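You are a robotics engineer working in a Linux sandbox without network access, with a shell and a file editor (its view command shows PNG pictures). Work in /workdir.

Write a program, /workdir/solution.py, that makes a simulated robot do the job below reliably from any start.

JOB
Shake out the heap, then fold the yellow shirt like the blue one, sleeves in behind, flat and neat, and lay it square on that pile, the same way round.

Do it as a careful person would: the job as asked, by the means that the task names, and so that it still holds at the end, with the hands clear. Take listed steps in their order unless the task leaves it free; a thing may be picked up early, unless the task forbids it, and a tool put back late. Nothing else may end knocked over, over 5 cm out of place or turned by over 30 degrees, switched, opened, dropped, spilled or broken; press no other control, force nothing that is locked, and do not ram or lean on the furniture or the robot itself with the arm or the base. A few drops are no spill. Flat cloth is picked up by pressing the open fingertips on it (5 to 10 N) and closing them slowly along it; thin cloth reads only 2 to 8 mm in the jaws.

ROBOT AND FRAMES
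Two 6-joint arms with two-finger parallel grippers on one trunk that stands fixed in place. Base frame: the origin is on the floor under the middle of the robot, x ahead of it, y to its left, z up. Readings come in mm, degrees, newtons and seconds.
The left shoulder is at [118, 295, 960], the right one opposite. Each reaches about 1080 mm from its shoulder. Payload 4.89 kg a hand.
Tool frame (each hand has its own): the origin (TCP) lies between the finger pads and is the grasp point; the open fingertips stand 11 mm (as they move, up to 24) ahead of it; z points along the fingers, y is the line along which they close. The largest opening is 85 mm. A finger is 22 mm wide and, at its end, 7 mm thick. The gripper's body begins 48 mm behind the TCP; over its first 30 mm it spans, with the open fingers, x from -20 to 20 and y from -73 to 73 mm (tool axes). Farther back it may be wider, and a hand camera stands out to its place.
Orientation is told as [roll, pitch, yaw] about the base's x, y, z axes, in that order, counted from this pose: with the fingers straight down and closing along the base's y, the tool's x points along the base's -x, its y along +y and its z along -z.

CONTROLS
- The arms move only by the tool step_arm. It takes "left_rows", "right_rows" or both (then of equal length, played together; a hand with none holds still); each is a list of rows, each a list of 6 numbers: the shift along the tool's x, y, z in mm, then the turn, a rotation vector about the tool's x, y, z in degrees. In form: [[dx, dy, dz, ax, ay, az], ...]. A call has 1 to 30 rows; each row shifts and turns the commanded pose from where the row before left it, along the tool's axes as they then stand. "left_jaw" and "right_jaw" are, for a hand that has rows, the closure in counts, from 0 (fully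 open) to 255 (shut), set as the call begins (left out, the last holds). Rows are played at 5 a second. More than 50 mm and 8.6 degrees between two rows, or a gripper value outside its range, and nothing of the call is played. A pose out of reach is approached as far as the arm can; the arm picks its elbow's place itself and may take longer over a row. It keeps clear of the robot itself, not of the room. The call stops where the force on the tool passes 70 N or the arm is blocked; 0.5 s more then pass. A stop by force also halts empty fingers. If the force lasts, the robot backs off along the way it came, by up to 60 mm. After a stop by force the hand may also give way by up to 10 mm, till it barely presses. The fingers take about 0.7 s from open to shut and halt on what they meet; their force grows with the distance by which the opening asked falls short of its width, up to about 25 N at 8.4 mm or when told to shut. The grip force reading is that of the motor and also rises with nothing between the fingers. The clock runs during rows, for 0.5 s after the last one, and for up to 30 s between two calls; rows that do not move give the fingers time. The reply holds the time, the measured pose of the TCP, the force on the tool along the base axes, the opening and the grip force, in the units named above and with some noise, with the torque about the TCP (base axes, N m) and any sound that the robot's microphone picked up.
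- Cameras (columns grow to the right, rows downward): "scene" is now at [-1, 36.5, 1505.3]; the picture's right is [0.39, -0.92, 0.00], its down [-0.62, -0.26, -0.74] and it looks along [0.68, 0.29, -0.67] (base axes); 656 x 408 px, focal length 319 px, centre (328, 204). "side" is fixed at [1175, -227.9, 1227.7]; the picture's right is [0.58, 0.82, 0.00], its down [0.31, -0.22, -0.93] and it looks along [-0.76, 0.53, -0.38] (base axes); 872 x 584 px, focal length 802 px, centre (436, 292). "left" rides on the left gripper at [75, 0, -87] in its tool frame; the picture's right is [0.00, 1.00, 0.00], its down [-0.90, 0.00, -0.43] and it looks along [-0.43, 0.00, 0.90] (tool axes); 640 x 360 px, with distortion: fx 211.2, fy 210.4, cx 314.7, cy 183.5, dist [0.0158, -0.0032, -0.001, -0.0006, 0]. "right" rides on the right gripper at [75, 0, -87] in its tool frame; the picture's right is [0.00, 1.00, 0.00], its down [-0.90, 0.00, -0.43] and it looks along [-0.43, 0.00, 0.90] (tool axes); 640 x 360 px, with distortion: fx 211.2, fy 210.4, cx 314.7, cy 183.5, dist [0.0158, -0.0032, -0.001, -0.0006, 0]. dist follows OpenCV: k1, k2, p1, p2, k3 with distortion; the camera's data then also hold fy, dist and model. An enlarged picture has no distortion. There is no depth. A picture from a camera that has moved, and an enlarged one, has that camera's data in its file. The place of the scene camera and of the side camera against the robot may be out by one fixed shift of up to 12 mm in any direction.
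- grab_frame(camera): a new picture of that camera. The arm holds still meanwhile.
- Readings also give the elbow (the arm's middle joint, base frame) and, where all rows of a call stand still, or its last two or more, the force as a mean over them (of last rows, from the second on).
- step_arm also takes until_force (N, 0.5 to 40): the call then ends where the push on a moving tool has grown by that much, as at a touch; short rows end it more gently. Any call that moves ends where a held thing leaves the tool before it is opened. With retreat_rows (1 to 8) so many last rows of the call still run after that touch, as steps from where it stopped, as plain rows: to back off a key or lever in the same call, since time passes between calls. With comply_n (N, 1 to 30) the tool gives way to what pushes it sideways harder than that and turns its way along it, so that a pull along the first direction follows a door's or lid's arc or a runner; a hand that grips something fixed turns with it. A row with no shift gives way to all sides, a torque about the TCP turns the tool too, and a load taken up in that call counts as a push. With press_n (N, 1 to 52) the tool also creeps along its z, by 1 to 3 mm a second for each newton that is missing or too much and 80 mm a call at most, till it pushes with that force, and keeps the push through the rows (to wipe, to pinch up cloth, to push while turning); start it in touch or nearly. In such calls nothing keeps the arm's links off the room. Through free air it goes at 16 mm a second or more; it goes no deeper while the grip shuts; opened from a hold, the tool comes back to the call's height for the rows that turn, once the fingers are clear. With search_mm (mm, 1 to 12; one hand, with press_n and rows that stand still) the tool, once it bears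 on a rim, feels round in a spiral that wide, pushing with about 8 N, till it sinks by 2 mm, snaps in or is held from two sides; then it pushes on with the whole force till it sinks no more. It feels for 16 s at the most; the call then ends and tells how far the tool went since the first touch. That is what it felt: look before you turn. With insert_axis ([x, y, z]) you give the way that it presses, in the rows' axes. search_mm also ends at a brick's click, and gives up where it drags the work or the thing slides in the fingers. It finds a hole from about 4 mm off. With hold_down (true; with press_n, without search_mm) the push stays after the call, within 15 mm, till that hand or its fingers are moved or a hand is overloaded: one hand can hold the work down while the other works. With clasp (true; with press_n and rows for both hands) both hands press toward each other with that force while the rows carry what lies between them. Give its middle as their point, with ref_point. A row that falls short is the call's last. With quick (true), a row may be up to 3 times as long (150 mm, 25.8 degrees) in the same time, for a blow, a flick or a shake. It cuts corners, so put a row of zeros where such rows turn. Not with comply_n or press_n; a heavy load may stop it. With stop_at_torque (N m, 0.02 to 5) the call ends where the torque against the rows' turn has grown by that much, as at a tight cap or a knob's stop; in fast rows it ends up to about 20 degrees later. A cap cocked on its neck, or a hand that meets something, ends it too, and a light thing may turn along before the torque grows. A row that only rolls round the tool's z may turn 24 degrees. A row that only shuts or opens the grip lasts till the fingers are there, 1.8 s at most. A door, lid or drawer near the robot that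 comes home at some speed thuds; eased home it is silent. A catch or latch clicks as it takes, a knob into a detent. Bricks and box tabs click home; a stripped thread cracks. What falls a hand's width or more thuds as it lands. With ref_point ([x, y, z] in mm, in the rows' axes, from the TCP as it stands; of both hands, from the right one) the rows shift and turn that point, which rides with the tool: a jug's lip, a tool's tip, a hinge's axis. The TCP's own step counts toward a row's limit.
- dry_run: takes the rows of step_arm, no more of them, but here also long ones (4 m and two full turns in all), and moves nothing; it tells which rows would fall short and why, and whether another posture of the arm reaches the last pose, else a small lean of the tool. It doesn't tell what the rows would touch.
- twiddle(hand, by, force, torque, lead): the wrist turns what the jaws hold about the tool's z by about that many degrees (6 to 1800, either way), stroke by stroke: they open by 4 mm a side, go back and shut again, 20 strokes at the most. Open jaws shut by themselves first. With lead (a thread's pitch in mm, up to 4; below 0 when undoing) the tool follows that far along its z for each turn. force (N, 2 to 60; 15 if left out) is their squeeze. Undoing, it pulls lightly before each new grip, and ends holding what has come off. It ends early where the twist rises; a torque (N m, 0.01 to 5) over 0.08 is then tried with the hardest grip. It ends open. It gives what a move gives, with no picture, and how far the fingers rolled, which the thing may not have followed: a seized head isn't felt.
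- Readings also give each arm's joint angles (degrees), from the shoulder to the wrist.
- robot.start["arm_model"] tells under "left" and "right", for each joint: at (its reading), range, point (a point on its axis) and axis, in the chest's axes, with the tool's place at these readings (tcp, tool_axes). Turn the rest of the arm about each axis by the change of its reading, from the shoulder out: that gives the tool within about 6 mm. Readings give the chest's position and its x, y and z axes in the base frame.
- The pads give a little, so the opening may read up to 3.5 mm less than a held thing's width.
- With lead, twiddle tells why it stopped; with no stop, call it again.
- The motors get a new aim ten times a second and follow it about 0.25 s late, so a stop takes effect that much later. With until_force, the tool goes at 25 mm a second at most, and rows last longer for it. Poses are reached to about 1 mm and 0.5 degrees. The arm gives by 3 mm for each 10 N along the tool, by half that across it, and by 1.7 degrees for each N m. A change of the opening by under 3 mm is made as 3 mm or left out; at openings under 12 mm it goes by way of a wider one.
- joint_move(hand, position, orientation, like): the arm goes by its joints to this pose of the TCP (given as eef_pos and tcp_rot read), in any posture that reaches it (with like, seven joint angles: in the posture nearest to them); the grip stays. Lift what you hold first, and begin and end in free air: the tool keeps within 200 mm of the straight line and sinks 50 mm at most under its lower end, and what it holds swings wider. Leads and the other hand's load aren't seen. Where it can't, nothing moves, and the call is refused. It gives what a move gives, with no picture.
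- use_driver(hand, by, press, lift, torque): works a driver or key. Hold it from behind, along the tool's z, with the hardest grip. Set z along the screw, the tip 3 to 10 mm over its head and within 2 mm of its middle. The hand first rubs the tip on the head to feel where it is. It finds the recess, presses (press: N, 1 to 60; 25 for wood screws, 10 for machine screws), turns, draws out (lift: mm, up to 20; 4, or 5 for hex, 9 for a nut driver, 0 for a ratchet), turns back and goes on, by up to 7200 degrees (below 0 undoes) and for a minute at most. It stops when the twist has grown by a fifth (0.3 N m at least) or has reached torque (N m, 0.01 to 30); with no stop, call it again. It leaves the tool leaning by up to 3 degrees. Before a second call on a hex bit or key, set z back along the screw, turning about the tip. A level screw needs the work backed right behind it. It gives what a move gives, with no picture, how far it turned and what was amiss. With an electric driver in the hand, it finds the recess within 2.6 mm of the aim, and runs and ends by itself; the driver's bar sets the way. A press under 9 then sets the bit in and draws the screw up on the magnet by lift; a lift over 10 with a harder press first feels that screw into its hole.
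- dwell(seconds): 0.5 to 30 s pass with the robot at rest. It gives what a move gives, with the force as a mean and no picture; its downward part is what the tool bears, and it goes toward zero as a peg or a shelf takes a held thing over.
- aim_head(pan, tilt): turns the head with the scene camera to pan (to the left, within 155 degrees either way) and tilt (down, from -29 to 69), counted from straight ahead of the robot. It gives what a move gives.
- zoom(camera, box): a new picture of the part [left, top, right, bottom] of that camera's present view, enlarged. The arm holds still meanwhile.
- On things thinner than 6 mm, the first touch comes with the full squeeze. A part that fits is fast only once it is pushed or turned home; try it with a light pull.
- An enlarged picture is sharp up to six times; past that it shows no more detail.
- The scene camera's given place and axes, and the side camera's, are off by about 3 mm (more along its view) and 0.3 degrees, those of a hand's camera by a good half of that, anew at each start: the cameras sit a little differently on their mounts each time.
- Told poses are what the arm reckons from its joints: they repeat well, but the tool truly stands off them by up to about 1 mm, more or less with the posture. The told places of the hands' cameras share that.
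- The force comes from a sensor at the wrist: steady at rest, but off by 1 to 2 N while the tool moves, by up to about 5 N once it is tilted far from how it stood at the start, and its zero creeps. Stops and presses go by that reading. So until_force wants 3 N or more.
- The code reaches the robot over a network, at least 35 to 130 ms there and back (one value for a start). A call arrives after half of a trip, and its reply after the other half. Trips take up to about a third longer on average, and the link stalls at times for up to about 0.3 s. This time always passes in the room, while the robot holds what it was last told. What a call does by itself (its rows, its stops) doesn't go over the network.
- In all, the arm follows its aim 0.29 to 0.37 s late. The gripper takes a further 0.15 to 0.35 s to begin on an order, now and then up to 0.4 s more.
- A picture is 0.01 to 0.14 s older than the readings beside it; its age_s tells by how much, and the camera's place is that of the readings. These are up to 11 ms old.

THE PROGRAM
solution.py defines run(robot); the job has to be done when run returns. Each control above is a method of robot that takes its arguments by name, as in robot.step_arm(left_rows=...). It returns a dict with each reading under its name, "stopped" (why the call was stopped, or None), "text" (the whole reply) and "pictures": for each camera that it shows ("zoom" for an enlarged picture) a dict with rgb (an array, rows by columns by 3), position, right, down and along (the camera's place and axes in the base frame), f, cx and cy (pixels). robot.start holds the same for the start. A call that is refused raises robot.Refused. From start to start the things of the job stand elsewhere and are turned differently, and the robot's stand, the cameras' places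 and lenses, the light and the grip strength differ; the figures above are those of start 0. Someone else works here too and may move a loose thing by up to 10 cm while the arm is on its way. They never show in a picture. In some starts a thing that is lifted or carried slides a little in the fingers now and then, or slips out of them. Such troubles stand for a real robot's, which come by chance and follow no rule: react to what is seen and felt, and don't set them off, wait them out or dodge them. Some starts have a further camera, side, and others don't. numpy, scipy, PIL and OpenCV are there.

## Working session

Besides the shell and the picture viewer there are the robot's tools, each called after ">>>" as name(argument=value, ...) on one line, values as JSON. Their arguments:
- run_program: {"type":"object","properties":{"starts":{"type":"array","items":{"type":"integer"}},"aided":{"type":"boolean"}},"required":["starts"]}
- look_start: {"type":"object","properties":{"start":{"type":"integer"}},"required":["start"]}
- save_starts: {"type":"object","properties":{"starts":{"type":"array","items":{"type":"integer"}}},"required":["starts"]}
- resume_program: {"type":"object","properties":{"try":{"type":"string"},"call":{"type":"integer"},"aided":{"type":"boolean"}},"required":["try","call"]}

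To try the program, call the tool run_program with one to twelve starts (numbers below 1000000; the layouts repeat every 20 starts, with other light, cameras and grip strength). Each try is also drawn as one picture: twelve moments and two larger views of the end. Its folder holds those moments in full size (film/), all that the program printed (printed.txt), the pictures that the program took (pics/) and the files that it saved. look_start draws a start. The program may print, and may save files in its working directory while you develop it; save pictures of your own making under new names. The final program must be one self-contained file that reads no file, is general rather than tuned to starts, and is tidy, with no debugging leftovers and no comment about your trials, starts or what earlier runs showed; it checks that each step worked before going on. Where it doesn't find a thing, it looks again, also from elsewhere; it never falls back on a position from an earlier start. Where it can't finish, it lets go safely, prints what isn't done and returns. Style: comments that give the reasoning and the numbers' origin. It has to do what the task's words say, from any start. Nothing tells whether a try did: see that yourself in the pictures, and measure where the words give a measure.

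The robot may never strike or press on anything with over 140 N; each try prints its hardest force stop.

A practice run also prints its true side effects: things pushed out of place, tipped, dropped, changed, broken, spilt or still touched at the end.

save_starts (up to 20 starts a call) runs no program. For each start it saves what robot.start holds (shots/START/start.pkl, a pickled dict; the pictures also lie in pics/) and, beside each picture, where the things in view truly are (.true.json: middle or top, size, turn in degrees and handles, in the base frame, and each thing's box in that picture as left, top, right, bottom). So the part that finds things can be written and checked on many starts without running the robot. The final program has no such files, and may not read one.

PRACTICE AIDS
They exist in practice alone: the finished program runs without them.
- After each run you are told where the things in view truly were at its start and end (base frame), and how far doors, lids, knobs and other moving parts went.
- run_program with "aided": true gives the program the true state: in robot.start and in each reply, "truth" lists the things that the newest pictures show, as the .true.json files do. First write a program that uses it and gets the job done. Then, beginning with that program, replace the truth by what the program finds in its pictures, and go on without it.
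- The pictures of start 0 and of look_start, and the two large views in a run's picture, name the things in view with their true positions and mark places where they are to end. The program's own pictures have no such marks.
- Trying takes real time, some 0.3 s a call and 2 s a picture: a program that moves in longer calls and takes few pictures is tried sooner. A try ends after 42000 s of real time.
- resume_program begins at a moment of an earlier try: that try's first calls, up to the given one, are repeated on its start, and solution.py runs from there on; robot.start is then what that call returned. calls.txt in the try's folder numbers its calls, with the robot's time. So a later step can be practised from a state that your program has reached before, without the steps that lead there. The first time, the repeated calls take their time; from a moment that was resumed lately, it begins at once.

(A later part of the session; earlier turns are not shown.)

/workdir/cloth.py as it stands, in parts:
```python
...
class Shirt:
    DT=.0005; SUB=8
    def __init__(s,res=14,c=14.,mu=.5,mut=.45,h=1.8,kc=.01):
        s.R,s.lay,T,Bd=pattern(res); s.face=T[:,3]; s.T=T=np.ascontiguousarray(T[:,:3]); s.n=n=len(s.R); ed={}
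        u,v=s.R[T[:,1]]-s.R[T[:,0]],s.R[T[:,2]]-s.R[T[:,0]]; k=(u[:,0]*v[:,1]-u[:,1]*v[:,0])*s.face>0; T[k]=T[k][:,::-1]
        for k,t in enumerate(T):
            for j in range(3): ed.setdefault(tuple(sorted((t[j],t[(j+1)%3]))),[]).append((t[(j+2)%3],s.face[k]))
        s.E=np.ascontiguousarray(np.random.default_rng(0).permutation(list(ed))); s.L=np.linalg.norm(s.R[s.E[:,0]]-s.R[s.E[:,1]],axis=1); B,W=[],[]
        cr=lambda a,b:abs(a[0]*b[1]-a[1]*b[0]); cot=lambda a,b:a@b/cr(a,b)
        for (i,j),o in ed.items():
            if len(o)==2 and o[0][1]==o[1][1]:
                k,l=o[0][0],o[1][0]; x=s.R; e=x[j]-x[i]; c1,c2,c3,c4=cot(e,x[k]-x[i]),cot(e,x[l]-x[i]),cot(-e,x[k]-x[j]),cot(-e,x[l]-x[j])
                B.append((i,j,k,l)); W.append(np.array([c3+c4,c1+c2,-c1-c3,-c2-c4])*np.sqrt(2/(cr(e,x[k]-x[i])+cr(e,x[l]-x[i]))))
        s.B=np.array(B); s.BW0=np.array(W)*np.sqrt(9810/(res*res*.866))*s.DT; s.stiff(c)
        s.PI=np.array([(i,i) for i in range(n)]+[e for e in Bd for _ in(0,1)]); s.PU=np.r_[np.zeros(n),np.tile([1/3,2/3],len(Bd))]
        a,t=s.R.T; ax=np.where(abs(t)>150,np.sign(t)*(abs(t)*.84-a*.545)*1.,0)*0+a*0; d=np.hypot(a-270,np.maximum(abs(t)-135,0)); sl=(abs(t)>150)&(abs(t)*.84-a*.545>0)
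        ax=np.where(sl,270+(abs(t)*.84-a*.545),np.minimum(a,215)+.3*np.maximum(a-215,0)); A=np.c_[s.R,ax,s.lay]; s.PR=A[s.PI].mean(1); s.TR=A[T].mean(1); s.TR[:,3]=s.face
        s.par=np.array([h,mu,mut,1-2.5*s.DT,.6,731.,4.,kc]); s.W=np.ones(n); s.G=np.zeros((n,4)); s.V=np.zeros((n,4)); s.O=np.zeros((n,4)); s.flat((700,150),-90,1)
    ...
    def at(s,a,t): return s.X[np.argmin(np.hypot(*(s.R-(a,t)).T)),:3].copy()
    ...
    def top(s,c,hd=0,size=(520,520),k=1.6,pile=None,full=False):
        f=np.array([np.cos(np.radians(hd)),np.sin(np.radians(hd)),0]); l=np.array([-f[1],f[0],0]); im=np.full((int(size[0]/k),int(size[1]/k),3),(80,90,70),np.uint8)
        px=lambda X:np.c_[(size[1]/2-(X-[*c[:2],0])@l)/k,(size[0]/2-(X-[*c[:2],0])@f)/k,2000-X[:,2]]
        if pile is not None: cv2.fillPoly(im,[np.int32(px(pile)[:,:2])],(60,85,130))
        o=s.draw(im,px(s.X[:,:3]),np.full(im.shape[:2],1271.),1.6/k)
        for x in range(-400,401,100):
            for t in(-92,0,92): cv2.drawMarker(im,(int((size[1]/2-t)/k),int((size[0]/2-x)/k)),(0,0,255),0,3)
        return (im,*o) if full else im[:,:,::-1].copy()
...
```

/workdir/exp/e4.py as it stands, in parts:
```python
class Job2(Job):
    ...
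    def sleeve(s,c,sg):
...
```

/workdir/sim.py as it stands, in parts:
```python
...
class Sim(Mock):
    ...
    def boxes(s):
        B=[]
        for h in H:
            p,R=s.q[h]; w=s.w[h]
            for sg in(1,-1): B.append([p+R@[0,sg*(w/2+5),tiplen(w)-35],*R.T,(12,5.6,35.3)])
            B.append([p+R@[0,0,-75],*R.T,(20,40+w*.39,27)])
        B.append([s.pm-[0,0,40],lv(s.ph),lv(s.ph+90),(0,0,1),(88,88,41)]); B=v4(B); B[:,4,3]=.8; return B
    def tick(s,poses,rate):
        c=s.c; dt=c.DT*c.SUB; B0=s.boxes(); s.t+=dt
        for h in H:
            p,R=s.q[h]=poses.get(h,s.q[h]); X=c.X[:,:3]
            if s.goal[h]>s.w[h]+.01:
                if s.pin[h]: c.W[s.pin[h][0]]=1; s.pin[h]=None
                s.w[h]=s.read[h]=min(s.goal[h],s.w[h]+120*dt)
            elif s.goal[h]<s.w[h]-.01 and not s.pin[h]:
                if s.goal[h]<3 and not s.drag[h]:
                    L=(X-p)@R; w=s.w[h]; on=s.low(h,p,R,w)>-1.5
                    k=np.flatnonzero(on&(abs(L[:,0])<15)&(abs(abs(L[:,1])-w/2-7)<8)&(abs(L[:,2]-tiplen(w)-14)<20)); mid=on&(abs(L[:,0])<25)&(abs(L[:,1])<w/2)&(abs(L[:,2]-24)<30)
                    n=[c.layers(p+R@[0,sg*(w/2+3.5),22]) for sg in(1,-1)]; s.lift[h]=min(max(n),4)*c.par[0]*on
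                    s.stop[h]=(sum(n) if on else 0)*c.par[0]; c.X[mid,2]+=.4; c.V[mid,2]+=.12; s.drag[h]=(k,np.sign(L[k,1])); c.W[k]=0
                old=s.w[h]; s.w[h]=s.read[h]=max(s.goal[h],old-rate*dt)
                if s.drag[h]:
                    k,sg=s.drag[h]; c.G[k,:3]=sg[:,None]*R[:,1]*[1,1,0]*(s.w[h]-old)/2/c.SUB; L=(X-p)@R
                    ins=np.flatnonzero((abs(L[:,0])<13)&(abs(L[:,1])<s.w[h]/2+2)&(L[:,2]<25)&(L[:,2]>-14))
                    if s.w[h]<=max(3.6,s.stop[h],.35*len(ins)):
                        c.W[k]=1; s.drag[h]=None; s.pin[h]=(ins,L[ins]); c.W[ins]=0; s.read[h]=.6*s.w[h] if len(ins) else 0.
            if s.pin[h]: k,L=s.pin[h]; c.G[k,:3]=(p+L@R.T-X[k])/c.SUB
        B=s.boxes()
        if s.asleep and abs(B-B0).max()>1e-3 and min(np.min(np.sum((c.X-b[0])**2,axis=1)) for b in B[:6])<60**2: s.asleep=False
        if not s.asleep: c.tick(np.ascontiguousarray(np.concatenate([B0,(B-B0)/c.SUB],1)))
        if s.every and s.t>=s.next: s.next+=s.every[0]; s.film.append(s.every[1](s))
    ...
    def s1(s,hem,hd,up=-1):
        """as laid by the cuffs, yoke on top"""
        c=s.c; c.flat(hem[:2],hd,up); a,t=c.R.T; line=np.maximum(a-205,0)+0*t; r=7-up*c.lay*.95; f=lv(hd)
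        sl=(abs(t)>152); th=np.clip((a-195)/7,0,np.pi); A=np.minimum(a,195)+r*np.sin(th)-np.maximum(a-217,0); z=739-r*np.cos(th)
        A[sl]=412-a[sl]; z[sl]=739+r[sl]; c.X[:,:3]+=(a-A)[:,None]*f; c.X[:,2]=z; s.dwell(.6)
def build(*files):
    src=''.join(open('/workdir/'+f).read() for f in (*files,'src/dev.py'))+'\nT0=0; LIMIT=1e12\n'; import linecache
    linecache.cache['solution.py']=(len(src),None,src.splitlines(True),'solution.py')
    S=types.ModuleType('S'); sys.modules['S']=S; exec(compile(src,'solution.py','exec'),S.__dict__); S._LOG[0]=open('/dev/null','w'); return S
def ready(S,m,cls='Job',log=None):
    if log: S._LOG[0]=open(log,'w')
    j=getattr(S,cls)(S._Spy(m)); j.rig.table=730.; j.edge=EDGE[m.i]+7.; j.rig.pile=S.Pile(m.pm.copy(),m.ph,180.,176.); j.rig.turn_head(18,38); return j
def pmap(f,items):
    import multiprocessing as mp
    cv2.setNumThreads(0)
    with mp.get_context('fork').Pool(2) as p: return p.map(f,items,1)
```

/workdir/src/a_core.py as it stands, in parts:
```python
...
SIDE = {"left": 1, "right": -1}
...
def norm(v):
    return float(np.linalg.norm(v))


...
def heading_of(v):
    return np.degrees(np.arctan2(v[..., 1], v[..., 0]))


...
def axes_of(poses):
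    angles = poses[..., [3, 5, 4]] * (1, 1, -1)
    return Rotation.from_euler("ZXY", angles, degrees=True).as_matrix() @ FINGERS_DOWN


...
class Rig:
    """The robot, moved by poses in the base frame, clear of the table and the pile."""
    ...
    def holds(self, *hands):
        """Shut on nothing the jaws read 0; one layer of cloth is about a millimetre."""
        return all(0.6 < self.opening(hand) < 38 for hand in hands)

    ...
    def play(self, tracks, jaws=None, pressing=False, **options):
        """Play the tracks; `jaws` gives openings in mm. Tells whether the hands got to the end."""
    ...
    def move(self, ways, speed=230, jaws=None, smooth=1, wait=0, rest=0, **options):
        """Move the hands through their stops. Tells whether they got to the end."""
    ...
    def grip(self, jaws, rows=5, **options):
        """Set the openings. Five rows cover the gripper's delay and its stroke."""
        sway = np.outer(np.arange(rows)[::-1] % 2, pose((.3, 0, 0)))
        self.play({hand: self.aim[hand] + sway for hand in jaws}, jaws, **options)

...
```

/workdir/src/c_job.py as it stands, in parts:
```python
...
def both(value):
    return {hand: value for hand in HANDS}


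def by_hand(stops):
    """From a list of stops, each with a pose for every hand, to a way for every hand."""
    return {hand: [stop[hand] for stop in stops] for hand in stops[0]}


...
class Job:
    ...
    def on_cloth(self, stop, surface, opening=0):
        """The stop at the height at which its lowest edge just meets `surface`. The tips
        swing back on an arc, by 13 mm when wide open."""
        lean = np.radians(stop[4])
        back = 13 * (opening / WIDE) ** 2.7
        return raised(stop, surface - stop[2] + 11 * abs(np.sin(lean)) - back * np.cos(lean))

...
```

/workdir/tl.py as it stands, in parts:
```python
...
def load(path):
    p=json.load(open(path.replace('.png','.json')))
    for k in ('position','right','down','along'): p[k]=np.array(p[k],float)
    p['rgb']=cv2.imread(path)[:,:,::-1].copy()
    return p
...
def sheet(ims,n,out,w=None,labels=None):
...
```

View /workdir/v/a.png

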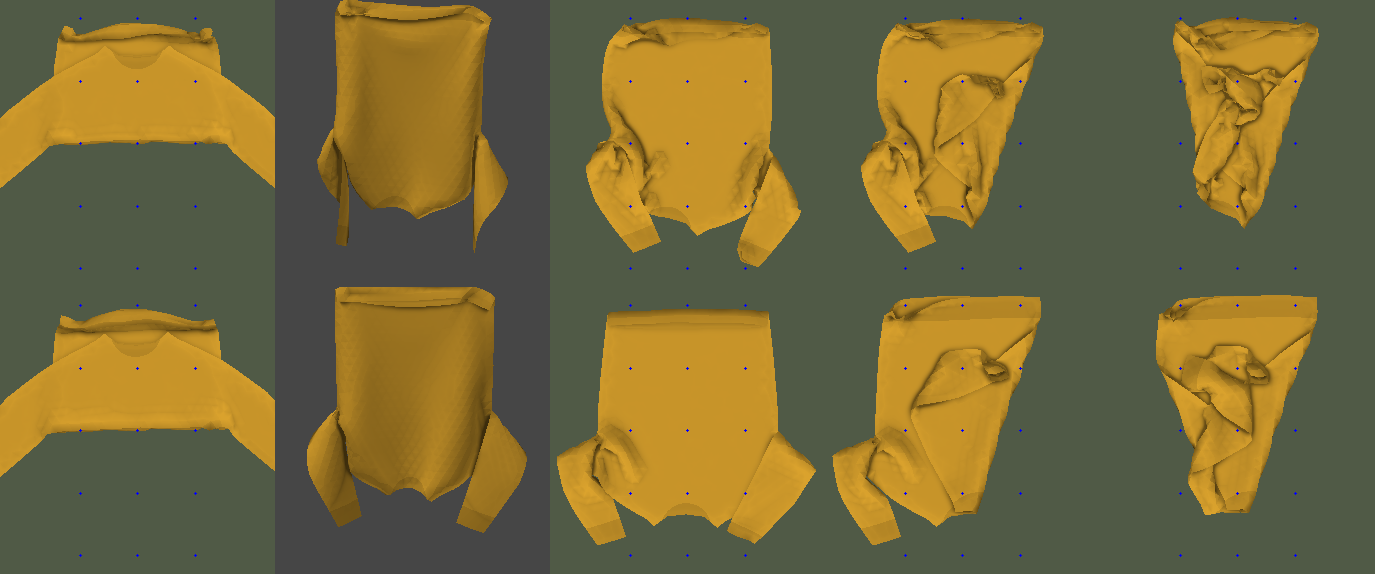

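```bash
cd /workdir
python3 - <<'EOF'
s=open('sim.py').read()
s=s.replace("*R.T,(12,5.6,35.3)])","*R.T,(12,5.6,35.3+(14 if s.drag[h] else 0))])").replace("B=s.boxes()\n","B=s.boxes(); B0[:,4]=B[:,4]\n")
open('sim.py','w').write(s)
s=open('cloth.py').read().replace("c=14.,mu=.5,mut=.45,h=1.8,kc=.01","c=13.,mu=.5,mut=.45,h=1.8,kc=.02"); open('cloth.py','w').write(s)
EOF
cat > free.py <<'EOF'
"""free-flying hands for trying ideas"""
from sim import *
import traceback
S=build('src/a_core.py','src/b_see.py','src/c_job.py','exp/e4.py'); S.Rig.clear=lambda *a:True
pose,vec,level=S.pose,S.vec,S.level
class F:
    def __init__(s,state=None,**k):
        s.m=Sim(5,**k); s.c=s.m.c; s.j=ready(S,s.m); s.rig=s.j.rig; s.ims=[]; s.view=((740,330),0,(620,600),2.1)
        if state is not None: s.c.X[:]=np.load(f'/tmp/{state}.npy')
    def save(s,n): np.save(f'/tmp/{n}.npy',s.c.X)
    def snap(s,*v):
        im=s.c.top(*(v or s.view),pile=s.m.pile); cv2.putText(im,str(round(s.c.X[:,2].max()-730)),(2,12),0,.4,(255,255,255)); s.ims.append(im)
    def side(s,hd,k=2.1): s.ims.append(s.c.side((s.c.X[:,:3].max(0)+s.c.X[:,:3].min(0))/2,hd,(295*k,285*k),k))
    def put(s,stops,w):
        for h,p in stops.items():
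            R=S.axes_of(p); s.m.p[h]=s.m.q[h]=(p[:3]-24*R[:,2],R); s.rig.aim[h]=p; s.m.w[h]=s.m.goal[h]=w
    def pinch(s,stops,w=40):
        s.put({h:s.j.on_cloth(p,770,w) for h,p in stops.items()},w)
        s.rig.move({h:[s.j.on_cloth(p,731,w)] for h,p in stops.items()},100,pressing=True)
        s.rig.play({h:np.array([s.rig.aim[h]]*2) for h in stops},dict.fromkeys(stops,0),press_n=7)
        if not s.rig.holds(*stops): print('pinch missed',s.m.read)
    def go(s,stops,speed=230,**k): s.rig.move(S.by_hand(stops),speed,**k)
    def shift(s,ds,speed=150,hands=H,**k): s.rig.move({h:[s.rig.aim[h]+pose(d) for d in ds] for h in hands},speed,**k)
def show(f,items,n=5,out='a'):
    R=pmap(f,items); sheet(sum([(r+[r[0]*0]*n)[:-(-len(r)//n)*n] if len(r)>n/2 else r for r in R],[]),n,f'/workdir/v/{out}.png')
EOF
cat > /tmp/t3.py <<'EOF'
from free import *
def one(v):
    name,roll,tilt,c=v; f=F(c=c); f.m.s1((640,360),180,up=-1); span=220
    def st(p,hd,z,tl=0):
        return {h:pose(vec(*p,730+z)+S.SIDE[h]*span/2*level(hd+90),hd+roll,-tl*(roll==0),tl*(roll==90)) for h in H}
    f.pinch(st((652,360),0,0),40)
    f.go([st((652,360),0,40),st((740,360),0,260),st((720,330),0,460),st((700,300),0,540)],420,smooth=4)
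    f.go([st((700,470),-90,500),st((700,500),-90,430),st((700,400),-90,240,tilt/2),st((700,200),-90,50,tilt),st((700,80),-90,12,tilt)],280,smooth=3); f.snap()
    f.rig.grip(S.both(30),2); f.shift([(0,-25,3),(0,-30,70)]); f.snap(); f.save('s2'+name)
    hem,sh=f.c.at(14,88),f.c.at(338,88); print(hem,sh,f.c.at(14,-88))
    if hem[0]<700: hem,sh=f.c.at(14,-88),f.c.at(338,-88)
    L=S.norm((hem-sh)[:2]); f.pinch({'left':pose(sh,90),'right':pose(hem,90)},34)
    def st(x,z,tl=0): return {'left':pose((x,80+L,730+z),90,0,-tl),'right':pose((x,80,730+z),90,0,-tl)}
    f.go([st(hem[0],40),st(hem[0]-60,250),st(800,520,30)],330,smooth=4,rest=3); f.side(180)
    f.go([st(830,460,45),st(920,370,45),st(800,200,45),st(620,40,50),st(555,14,50)],260,smooth=3); f.snap()
    f.rig.grip(S.both(24),2); f.shift([(-30,0,10),(-40,0,70)]); f.snap(); f.save('s3'+name)
    return f.ims
show(one,[('a',90,55,13),('b',0,40,13),('c',90,55,11),('d',0,0,15)])
EOF
export OMP_NUM_THREADS=1 OPENBLAS_NUM_THREADS=1; time python3 /tmp/t3.py
```

```text
[788.30141849  49.33286209 738.68716442] [796.43293534 369.81118295 734.37319025] [614.32960192  77.32830044 738.17400235]
[784.4         51.09355816 814.02189426] [798.25847372 319.71592424 732.46647615] [616.43268719  54.0746233  810.24076521]
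[789.62222972  62.90652722 731.        ] [790.82821162 388.86083219 732.72957037] [612.853429    81.54042494 744.02770346]
[789.80813333  81.83262702 741.44777799] [786.40112617 388.69238112 732.71323222] [612.98007028  71.79997809 736.38853162]
real	1m3.541s
user	2m4.551s
sys	0m0.122s
```

View /workdir/v/a.png

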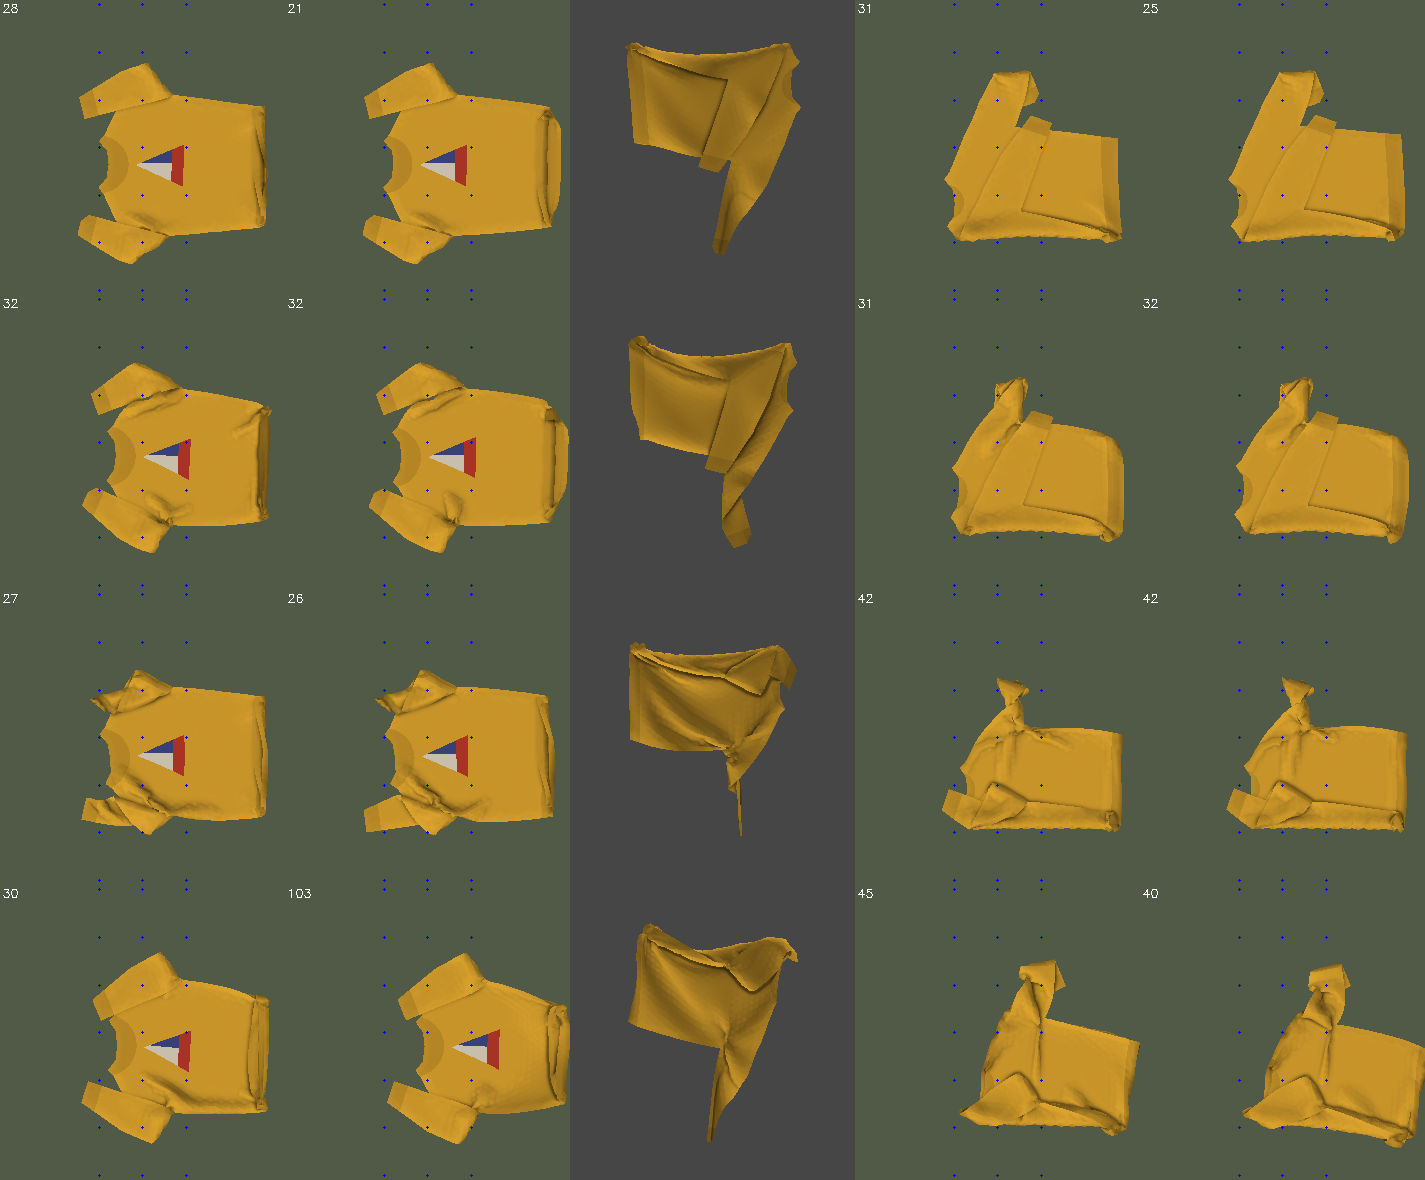

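```bash
cd /workdir && cat > /tmp/t4.py <<'EOF'
from free import *
def one(v):
    name,sl,up,c=v; f=F(c=c); f.m.s1((640,360),180,up=-1); span=220; roll=90; tilt=60
    def st(p,hd,z,tl=0,dz=0):
        w=np.sqrt(span**2-dz**2)/2
        return {h:pose(vec(*p,730+z-S.SIDE[h]*dz/2)+S.SIDE[h]*w*level(hd+90),hd+roll,0,tl) for h in H}
    f.pinch(st((650,360),0,0),32)
    f.go([st((652,360),0,40),st((740 if up else 640,360),0,260),st((720 if up else 620,330),0,460),st((700,300),0,540)],420,smooth=4)
    P=lambda d:(vec(660,90,0)-d*level(-90-sl))[:2]; dz=span*np.sin(np.radians(sl))
    f.go([st(P(400),-90-sl,500,0,dz),st(P(440),-90-sl,430,0,dz),st(P(340),-90-sl*.5,240,tilt/2,dz*.85),st(P(130),-90,50,tilt,dz*.3),st(P(0),-90,12,tilt)],280,smooth=3)
    f.rig.grip(S.both(26),2); f.shift([(0,-35,6),(0,-40,70)]); f.snap(); f.save('s2'+name)
    return f.ims
show(one,[('e',20,1,13),('f',20,0,13),('g',20,1,11),('h',30,1,13),('i',30,0,15),('j',30,0,12)],6,'b')
EOF
cat > /tmp/t5.py <<'EOF'
from free import *
def one(v):
    name,hr,hl,fr,tr=v; f=F('s3a'); c=f.c; f.view=((660,230),0,(400,460),1.62)
    sg=1 if c.at(10,120)[0]>700 else -1; Fx=(c.at(20,sg*88)[0]+c.at(330,sg*88)[0])/2
    hem=c.at(20,sg*128); hem[0]-=9; sl=c.at(258,sg*215); P={'left':sl,'right':hem}; hd={'left':0,'right':hr}
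    f.pinch({h:pose(P[h],hd[h]) for h in H},34); stops=[]
    for th in(25,60,90,120,150,180):
        o={}
        for h in H:
            r=P[h][0]-Fx; q=np.radians(th); L=hl*th/180*(h=='right')
            o[h]=pose((Fx+r*np.cos(q)+10*th/180,P[h][1],733+r*np.sin(q)*.85+16*th/180),hd[h],L*(hd[h]==0),-L*(hd[h]==90))
        stops.append(o)
    f.go(stops,200,smooth=2); f.rig.grip(S.both(24),2); f.shift([(-25,0,10),(-30,0,70)]); f.snap(); f.save('s4'+name)
    X=c.X; mid=(c.at(350,0)[0]+c.at(330,0)[0])/2; y0=np.percentile(X[:,1],1); half=70 if fr==0 else 74; y1=c.at(355,70)[1]-12
    def st(x,y,z,L,roll,hd=0): return {h:pose(vec(x,y,730+z)+S.SIDE[h]*half*level(hd),roll+hd,L*(roll==90),L*(roll==0)) for h in H}
    f.pinch(st(mid,y1,0,-30*(fr==90),fr),34); R=(y1-y0-25)/2
    f.go([st(mid,y1-R+R*np.cos(np.radians(th)),5+R*.85*np.sin(np.radians(th))+22*th/180,th/180*60,fr) for th in(25,60,90,120,150,180)],220,smooth=2)
    f.rig.grip(S.both(24),2); f.shift([(0,-30,10),(0,-40,70)]); f.snap(); f.save('s5'+name)
    y=c.at(355,70)[1]+14; mid=(c.at(350,0)[0]+c.at(330,0)[0])/2
    f.pinch(st(mid,y,0,0,tr),44); f.snap(); pm,ph=f.m.pm,f.m.ph
    def on(d,z,L): p=pm+d*level(ph); return st(p[0],p[1],51+z,L,tr,ph+90)
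    f.go([st(mid,y+20,100,0,tr),st(mid,y+60,260,0,tr),on(-70,215,0)],220,smooth=3,rest=2); f.side(ph,1.1)
    f.go([on(-80,165,0),on(-30,120,10),on(40,55,20),on(62,18,20)],150,smooth=2)
    f.rig.grip(S.both(40),2); f.shift([25*level(ph)+(0,0,15),30*level(ph)+(0,0,70)]); f.snap(pm,ph,(280,280),1.); 
    return f.ims
show(one,[('a',90,50,0,0),('b',0,50,90,90),('c',0,0,0,90),('d',90,0,90,0)])
EOF
export OMP_NUM_THREADS=1 OPENBLAS_NUM_THREADS=1; time python3 /tmp/t4.py; time python3 /tmp/t5.py; python3 -c "
import cv2,numpy as np
a,b=cv2.imread('v/a.png'),cv2.imread('v/b.png'); b=cv2.resize(b,(a.shape[1],int(b.shape[0]*a.shape[1]/b.shape[1])),interpolation=cv2.INTER_AREA); cv2.imwrite('v/a.png',np.vstack([b,a]))"
```

```text
real	0m47.259s
user	1m32.926s
sys	0m0.139s

real	2m14.959s
user	4m22.558s
sys	0m0.120s
```

View /workdir/v/a.png

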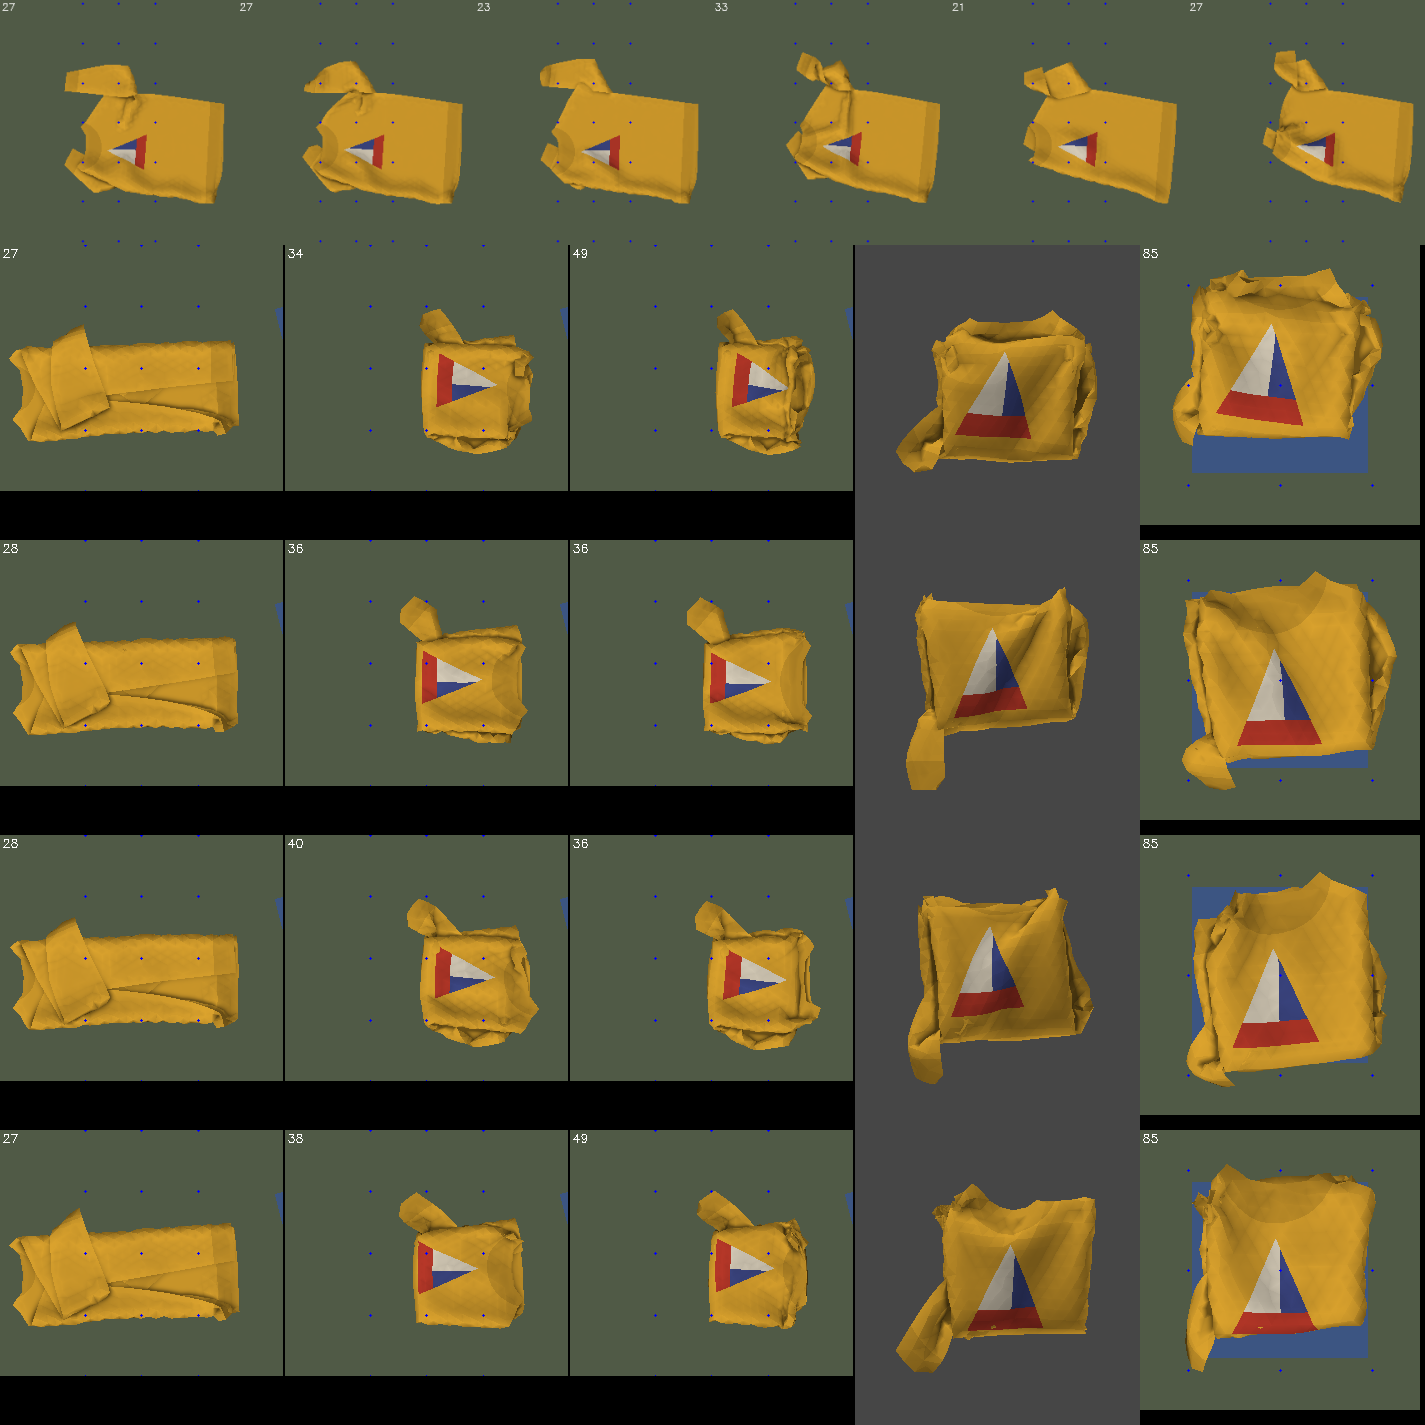

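```bash
cd /workdir
cat > /tmp/t6.py <<'EOF'
from free import *
def one(v):
    name,src,c=v; f=F(src,c=c); c=f.c; sg=1 if c.at(10,120)[0]>660 else -1; f.view=((720,240),0,(560,540),1.9)
    def at(a,t):
        w=np.exp(-np.sum((c.R-(a,sg*t))**2,1)/120); return w@c.X[:,:3]/w.sum()
    hem,sh=at(14,86),at(336,86); L=S.norm((hem-sh)[:2])+5; hd=S.heading_of(sh-hem); f.pinch({'left':pose(sh,hd),'right':pose(hem,hd)},30)
    def st(x,z,tl=0): return {'left':pose((x,80+L,730+z),90,0,-tl),'right':pose((x,80,730+z),90,0,-tl)}
    f.go([st(hem[0],40),st(hem[0]-60,250),st(840,520,30)],330,smooth=4,rest=3)
    f.go([st(880,460,45),st(920,390,45),st(800,200,45),st(620,40,50),st(555,14,50)],260,smooth=3)
    f.rig.grip(S.both(24),2); f.shift([(-30,0,10),(-40,0,70)]); f.snap(); f.save('s3'+name)
    X=c.X[:,:3]; x0=np.percentile(X[:,0],3); Fx=x0+174; y0=at(0,0)[1]; far=X[X[:,0]>X[:,0].max()-35].mean(0); hem=at(16,-128); hem[0]-=4
    sh=vec(Fx,y0+348,730); L1=S.norm((far-sh)[:2]); P={'left':far,'right':hem}; hd={'left':0,'right':90}
    f.pinch({h:pose(P[h],hd[h]) for h in H},36); stops=[]
    for th in(25,60,90,120,145):
        q=np.radians(th); stops.append({h:pose((Fx+(P[h][0]-Fx)*np.cos(q)+14*th/180,P[h][1],733+(P[h][0]-Fx)*np.sin(q)*.92+12*th/180),hd[h],0,-50*th/180*(h=='right')*0) for h in H})
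    d=vec(x0+60,y0,730)-sh; d/=S.norm(d); end=sh+(L1-22)*d; last=pose((2*Fx-hem[0]+14,hem[1],748),90)
    stops+=[{'left':pose(sh+(L1-32)*d+(0,0,70),0),'right':last},{'left':pose(end+(0,0,25),0),'right':last}]
    f.go(stops,220,smooth=2); f.rig.grip(S.both(24),2); f.shift([(-10,0,10),(-15,0,70)]); f.snap(); f.save('s4'+name)
    return f.ims
show(one,[('e','s2e',13),('f','s2f',13),('g','s2g',11),('i','s2i',15)],8,'b')
EOF
cat > /tmp/t7.py <<'EOF'
from free import *
def one(v):
    src,mode,fr,tr=v; f=F(src); c=f.c; f.view=((640,230),0,(400,460),1.62); X=c.X
    mid=(np.percentile(X[:,0],2)+np.percentile(X[:,0],98))/2; y0=np.percentile(X[:,1],.5); y1=y0+345; pm,ph=f.m.pm,f.m.ph
    def st(x,y,z,L,roll,hd=0,half=None): return {h:pose(vec(x,y,730+z)+S.SIDE[h]*(half or(70 if roll==0 else 58))*level(hd),roll+hd,L*(roll==90),L*(roll==0)+8*S.SIDE[h]*(roll==90)) for h in H}
    def pinch(y,roll,w):
        f.pinch(st(mid,y,0,0,roll,0,70 if roll==0 else 66),w)
    def on(d,z,L): p=pm+d*level(ph); return st(p[0],p[1],51+z,L,tr,ph+90)
    if mode=='drape':
        pinch(y1-12,tr,34); f.go([st(mid,y1-40,100,0,tr),st(mid,y0+120,330,0,tr),on(80,430,0)],260,smooth=3,rest=2); f.side(ph,1.4)
        f.go([on(85,330,0),on(0,240,0),on(-85,150,0),on(-30,120,10),on(40,55,40),on(62,28,50)],150,smooth=2)
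    else:
        a,b,k=(y1-12,y0+30,1) if mode=='collar' else (y0+14,y1-28,-1); pinch(a,fr,34); R=(a-b)/2
        f.go([st(mid,a-R+R*np.cos(np.radians(th)),5+abs(R)*.85*np.sin(np.radians(th))+18*th/180,k*th/180*60,fr) for th in(25,60,90,120,150,180)],220,smooth=2)
        f.rig.grip(S.both(26),2); f.shift([(0,-35*k,6),(0,-40*k,70)]); f.snap(); f.save('s5'+mode+str(fr))
        y=(c.at(350,75)[1]+c.at(350,-75)[1])/2+14*k; pinch(y,tr,44)
        f.go([st(mid,y+20*k,100,0,tr),st(mid,y+60*k,260,0,tr),on(-80,215,0)],220,smooth=3,rest=2); f.side(ph,1.1)
        L=0 if k==1 else 55; f.go([on(-92,160,0),on(-40,120,0),on(30,55,L*.7),on(55,12+L/5,L)],150,smooth=2)
    f.rig.grip(S.both(40),2); f.shift([12*level(ph)+(0,0,4),20*level(ph)+(0,0,70)]); f.snap(pm,ph,(280,280),1.); 
    return (f.ims+[f.ims[0]*0])[:3]
R=pmap(one,[('s4e','collar',90,0),('s4f','collar',0,0),('s4e','hem',0,90),('s4e','drape',90,90),('s4f','collar',90,90),('s4f','hem',90,0)]); sheet(sum(R,[]),6,'/workdir/v/a.png')
EOF
cat > stack.py <<'EOF'
import cv2,numpy as np,sys
I=[cv2.imread(f'/workdir/v/{n}.png') for n in sys.argv[1:]]; cv2.imwrite('/workdir/v/a.png',np.vstack([cv2.resize(b,(1500,int(b.shape[0]*1500/b.shape[1])),interpolation=cv2.INTER_AREA) for b in I]))
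EOF
export OMP_NUM_THREADS=1 OPENBLAS_NUM_THREADS=1; python3 /tmp/t6.py; python3 /tmp/t7.py; python3 stack.py b a
```

```text
pinch missed {'left': 0.0, 'right': 4.271999999999976}
pinch missed {'left': 0.0, 'right': 2.111999999999974}
```

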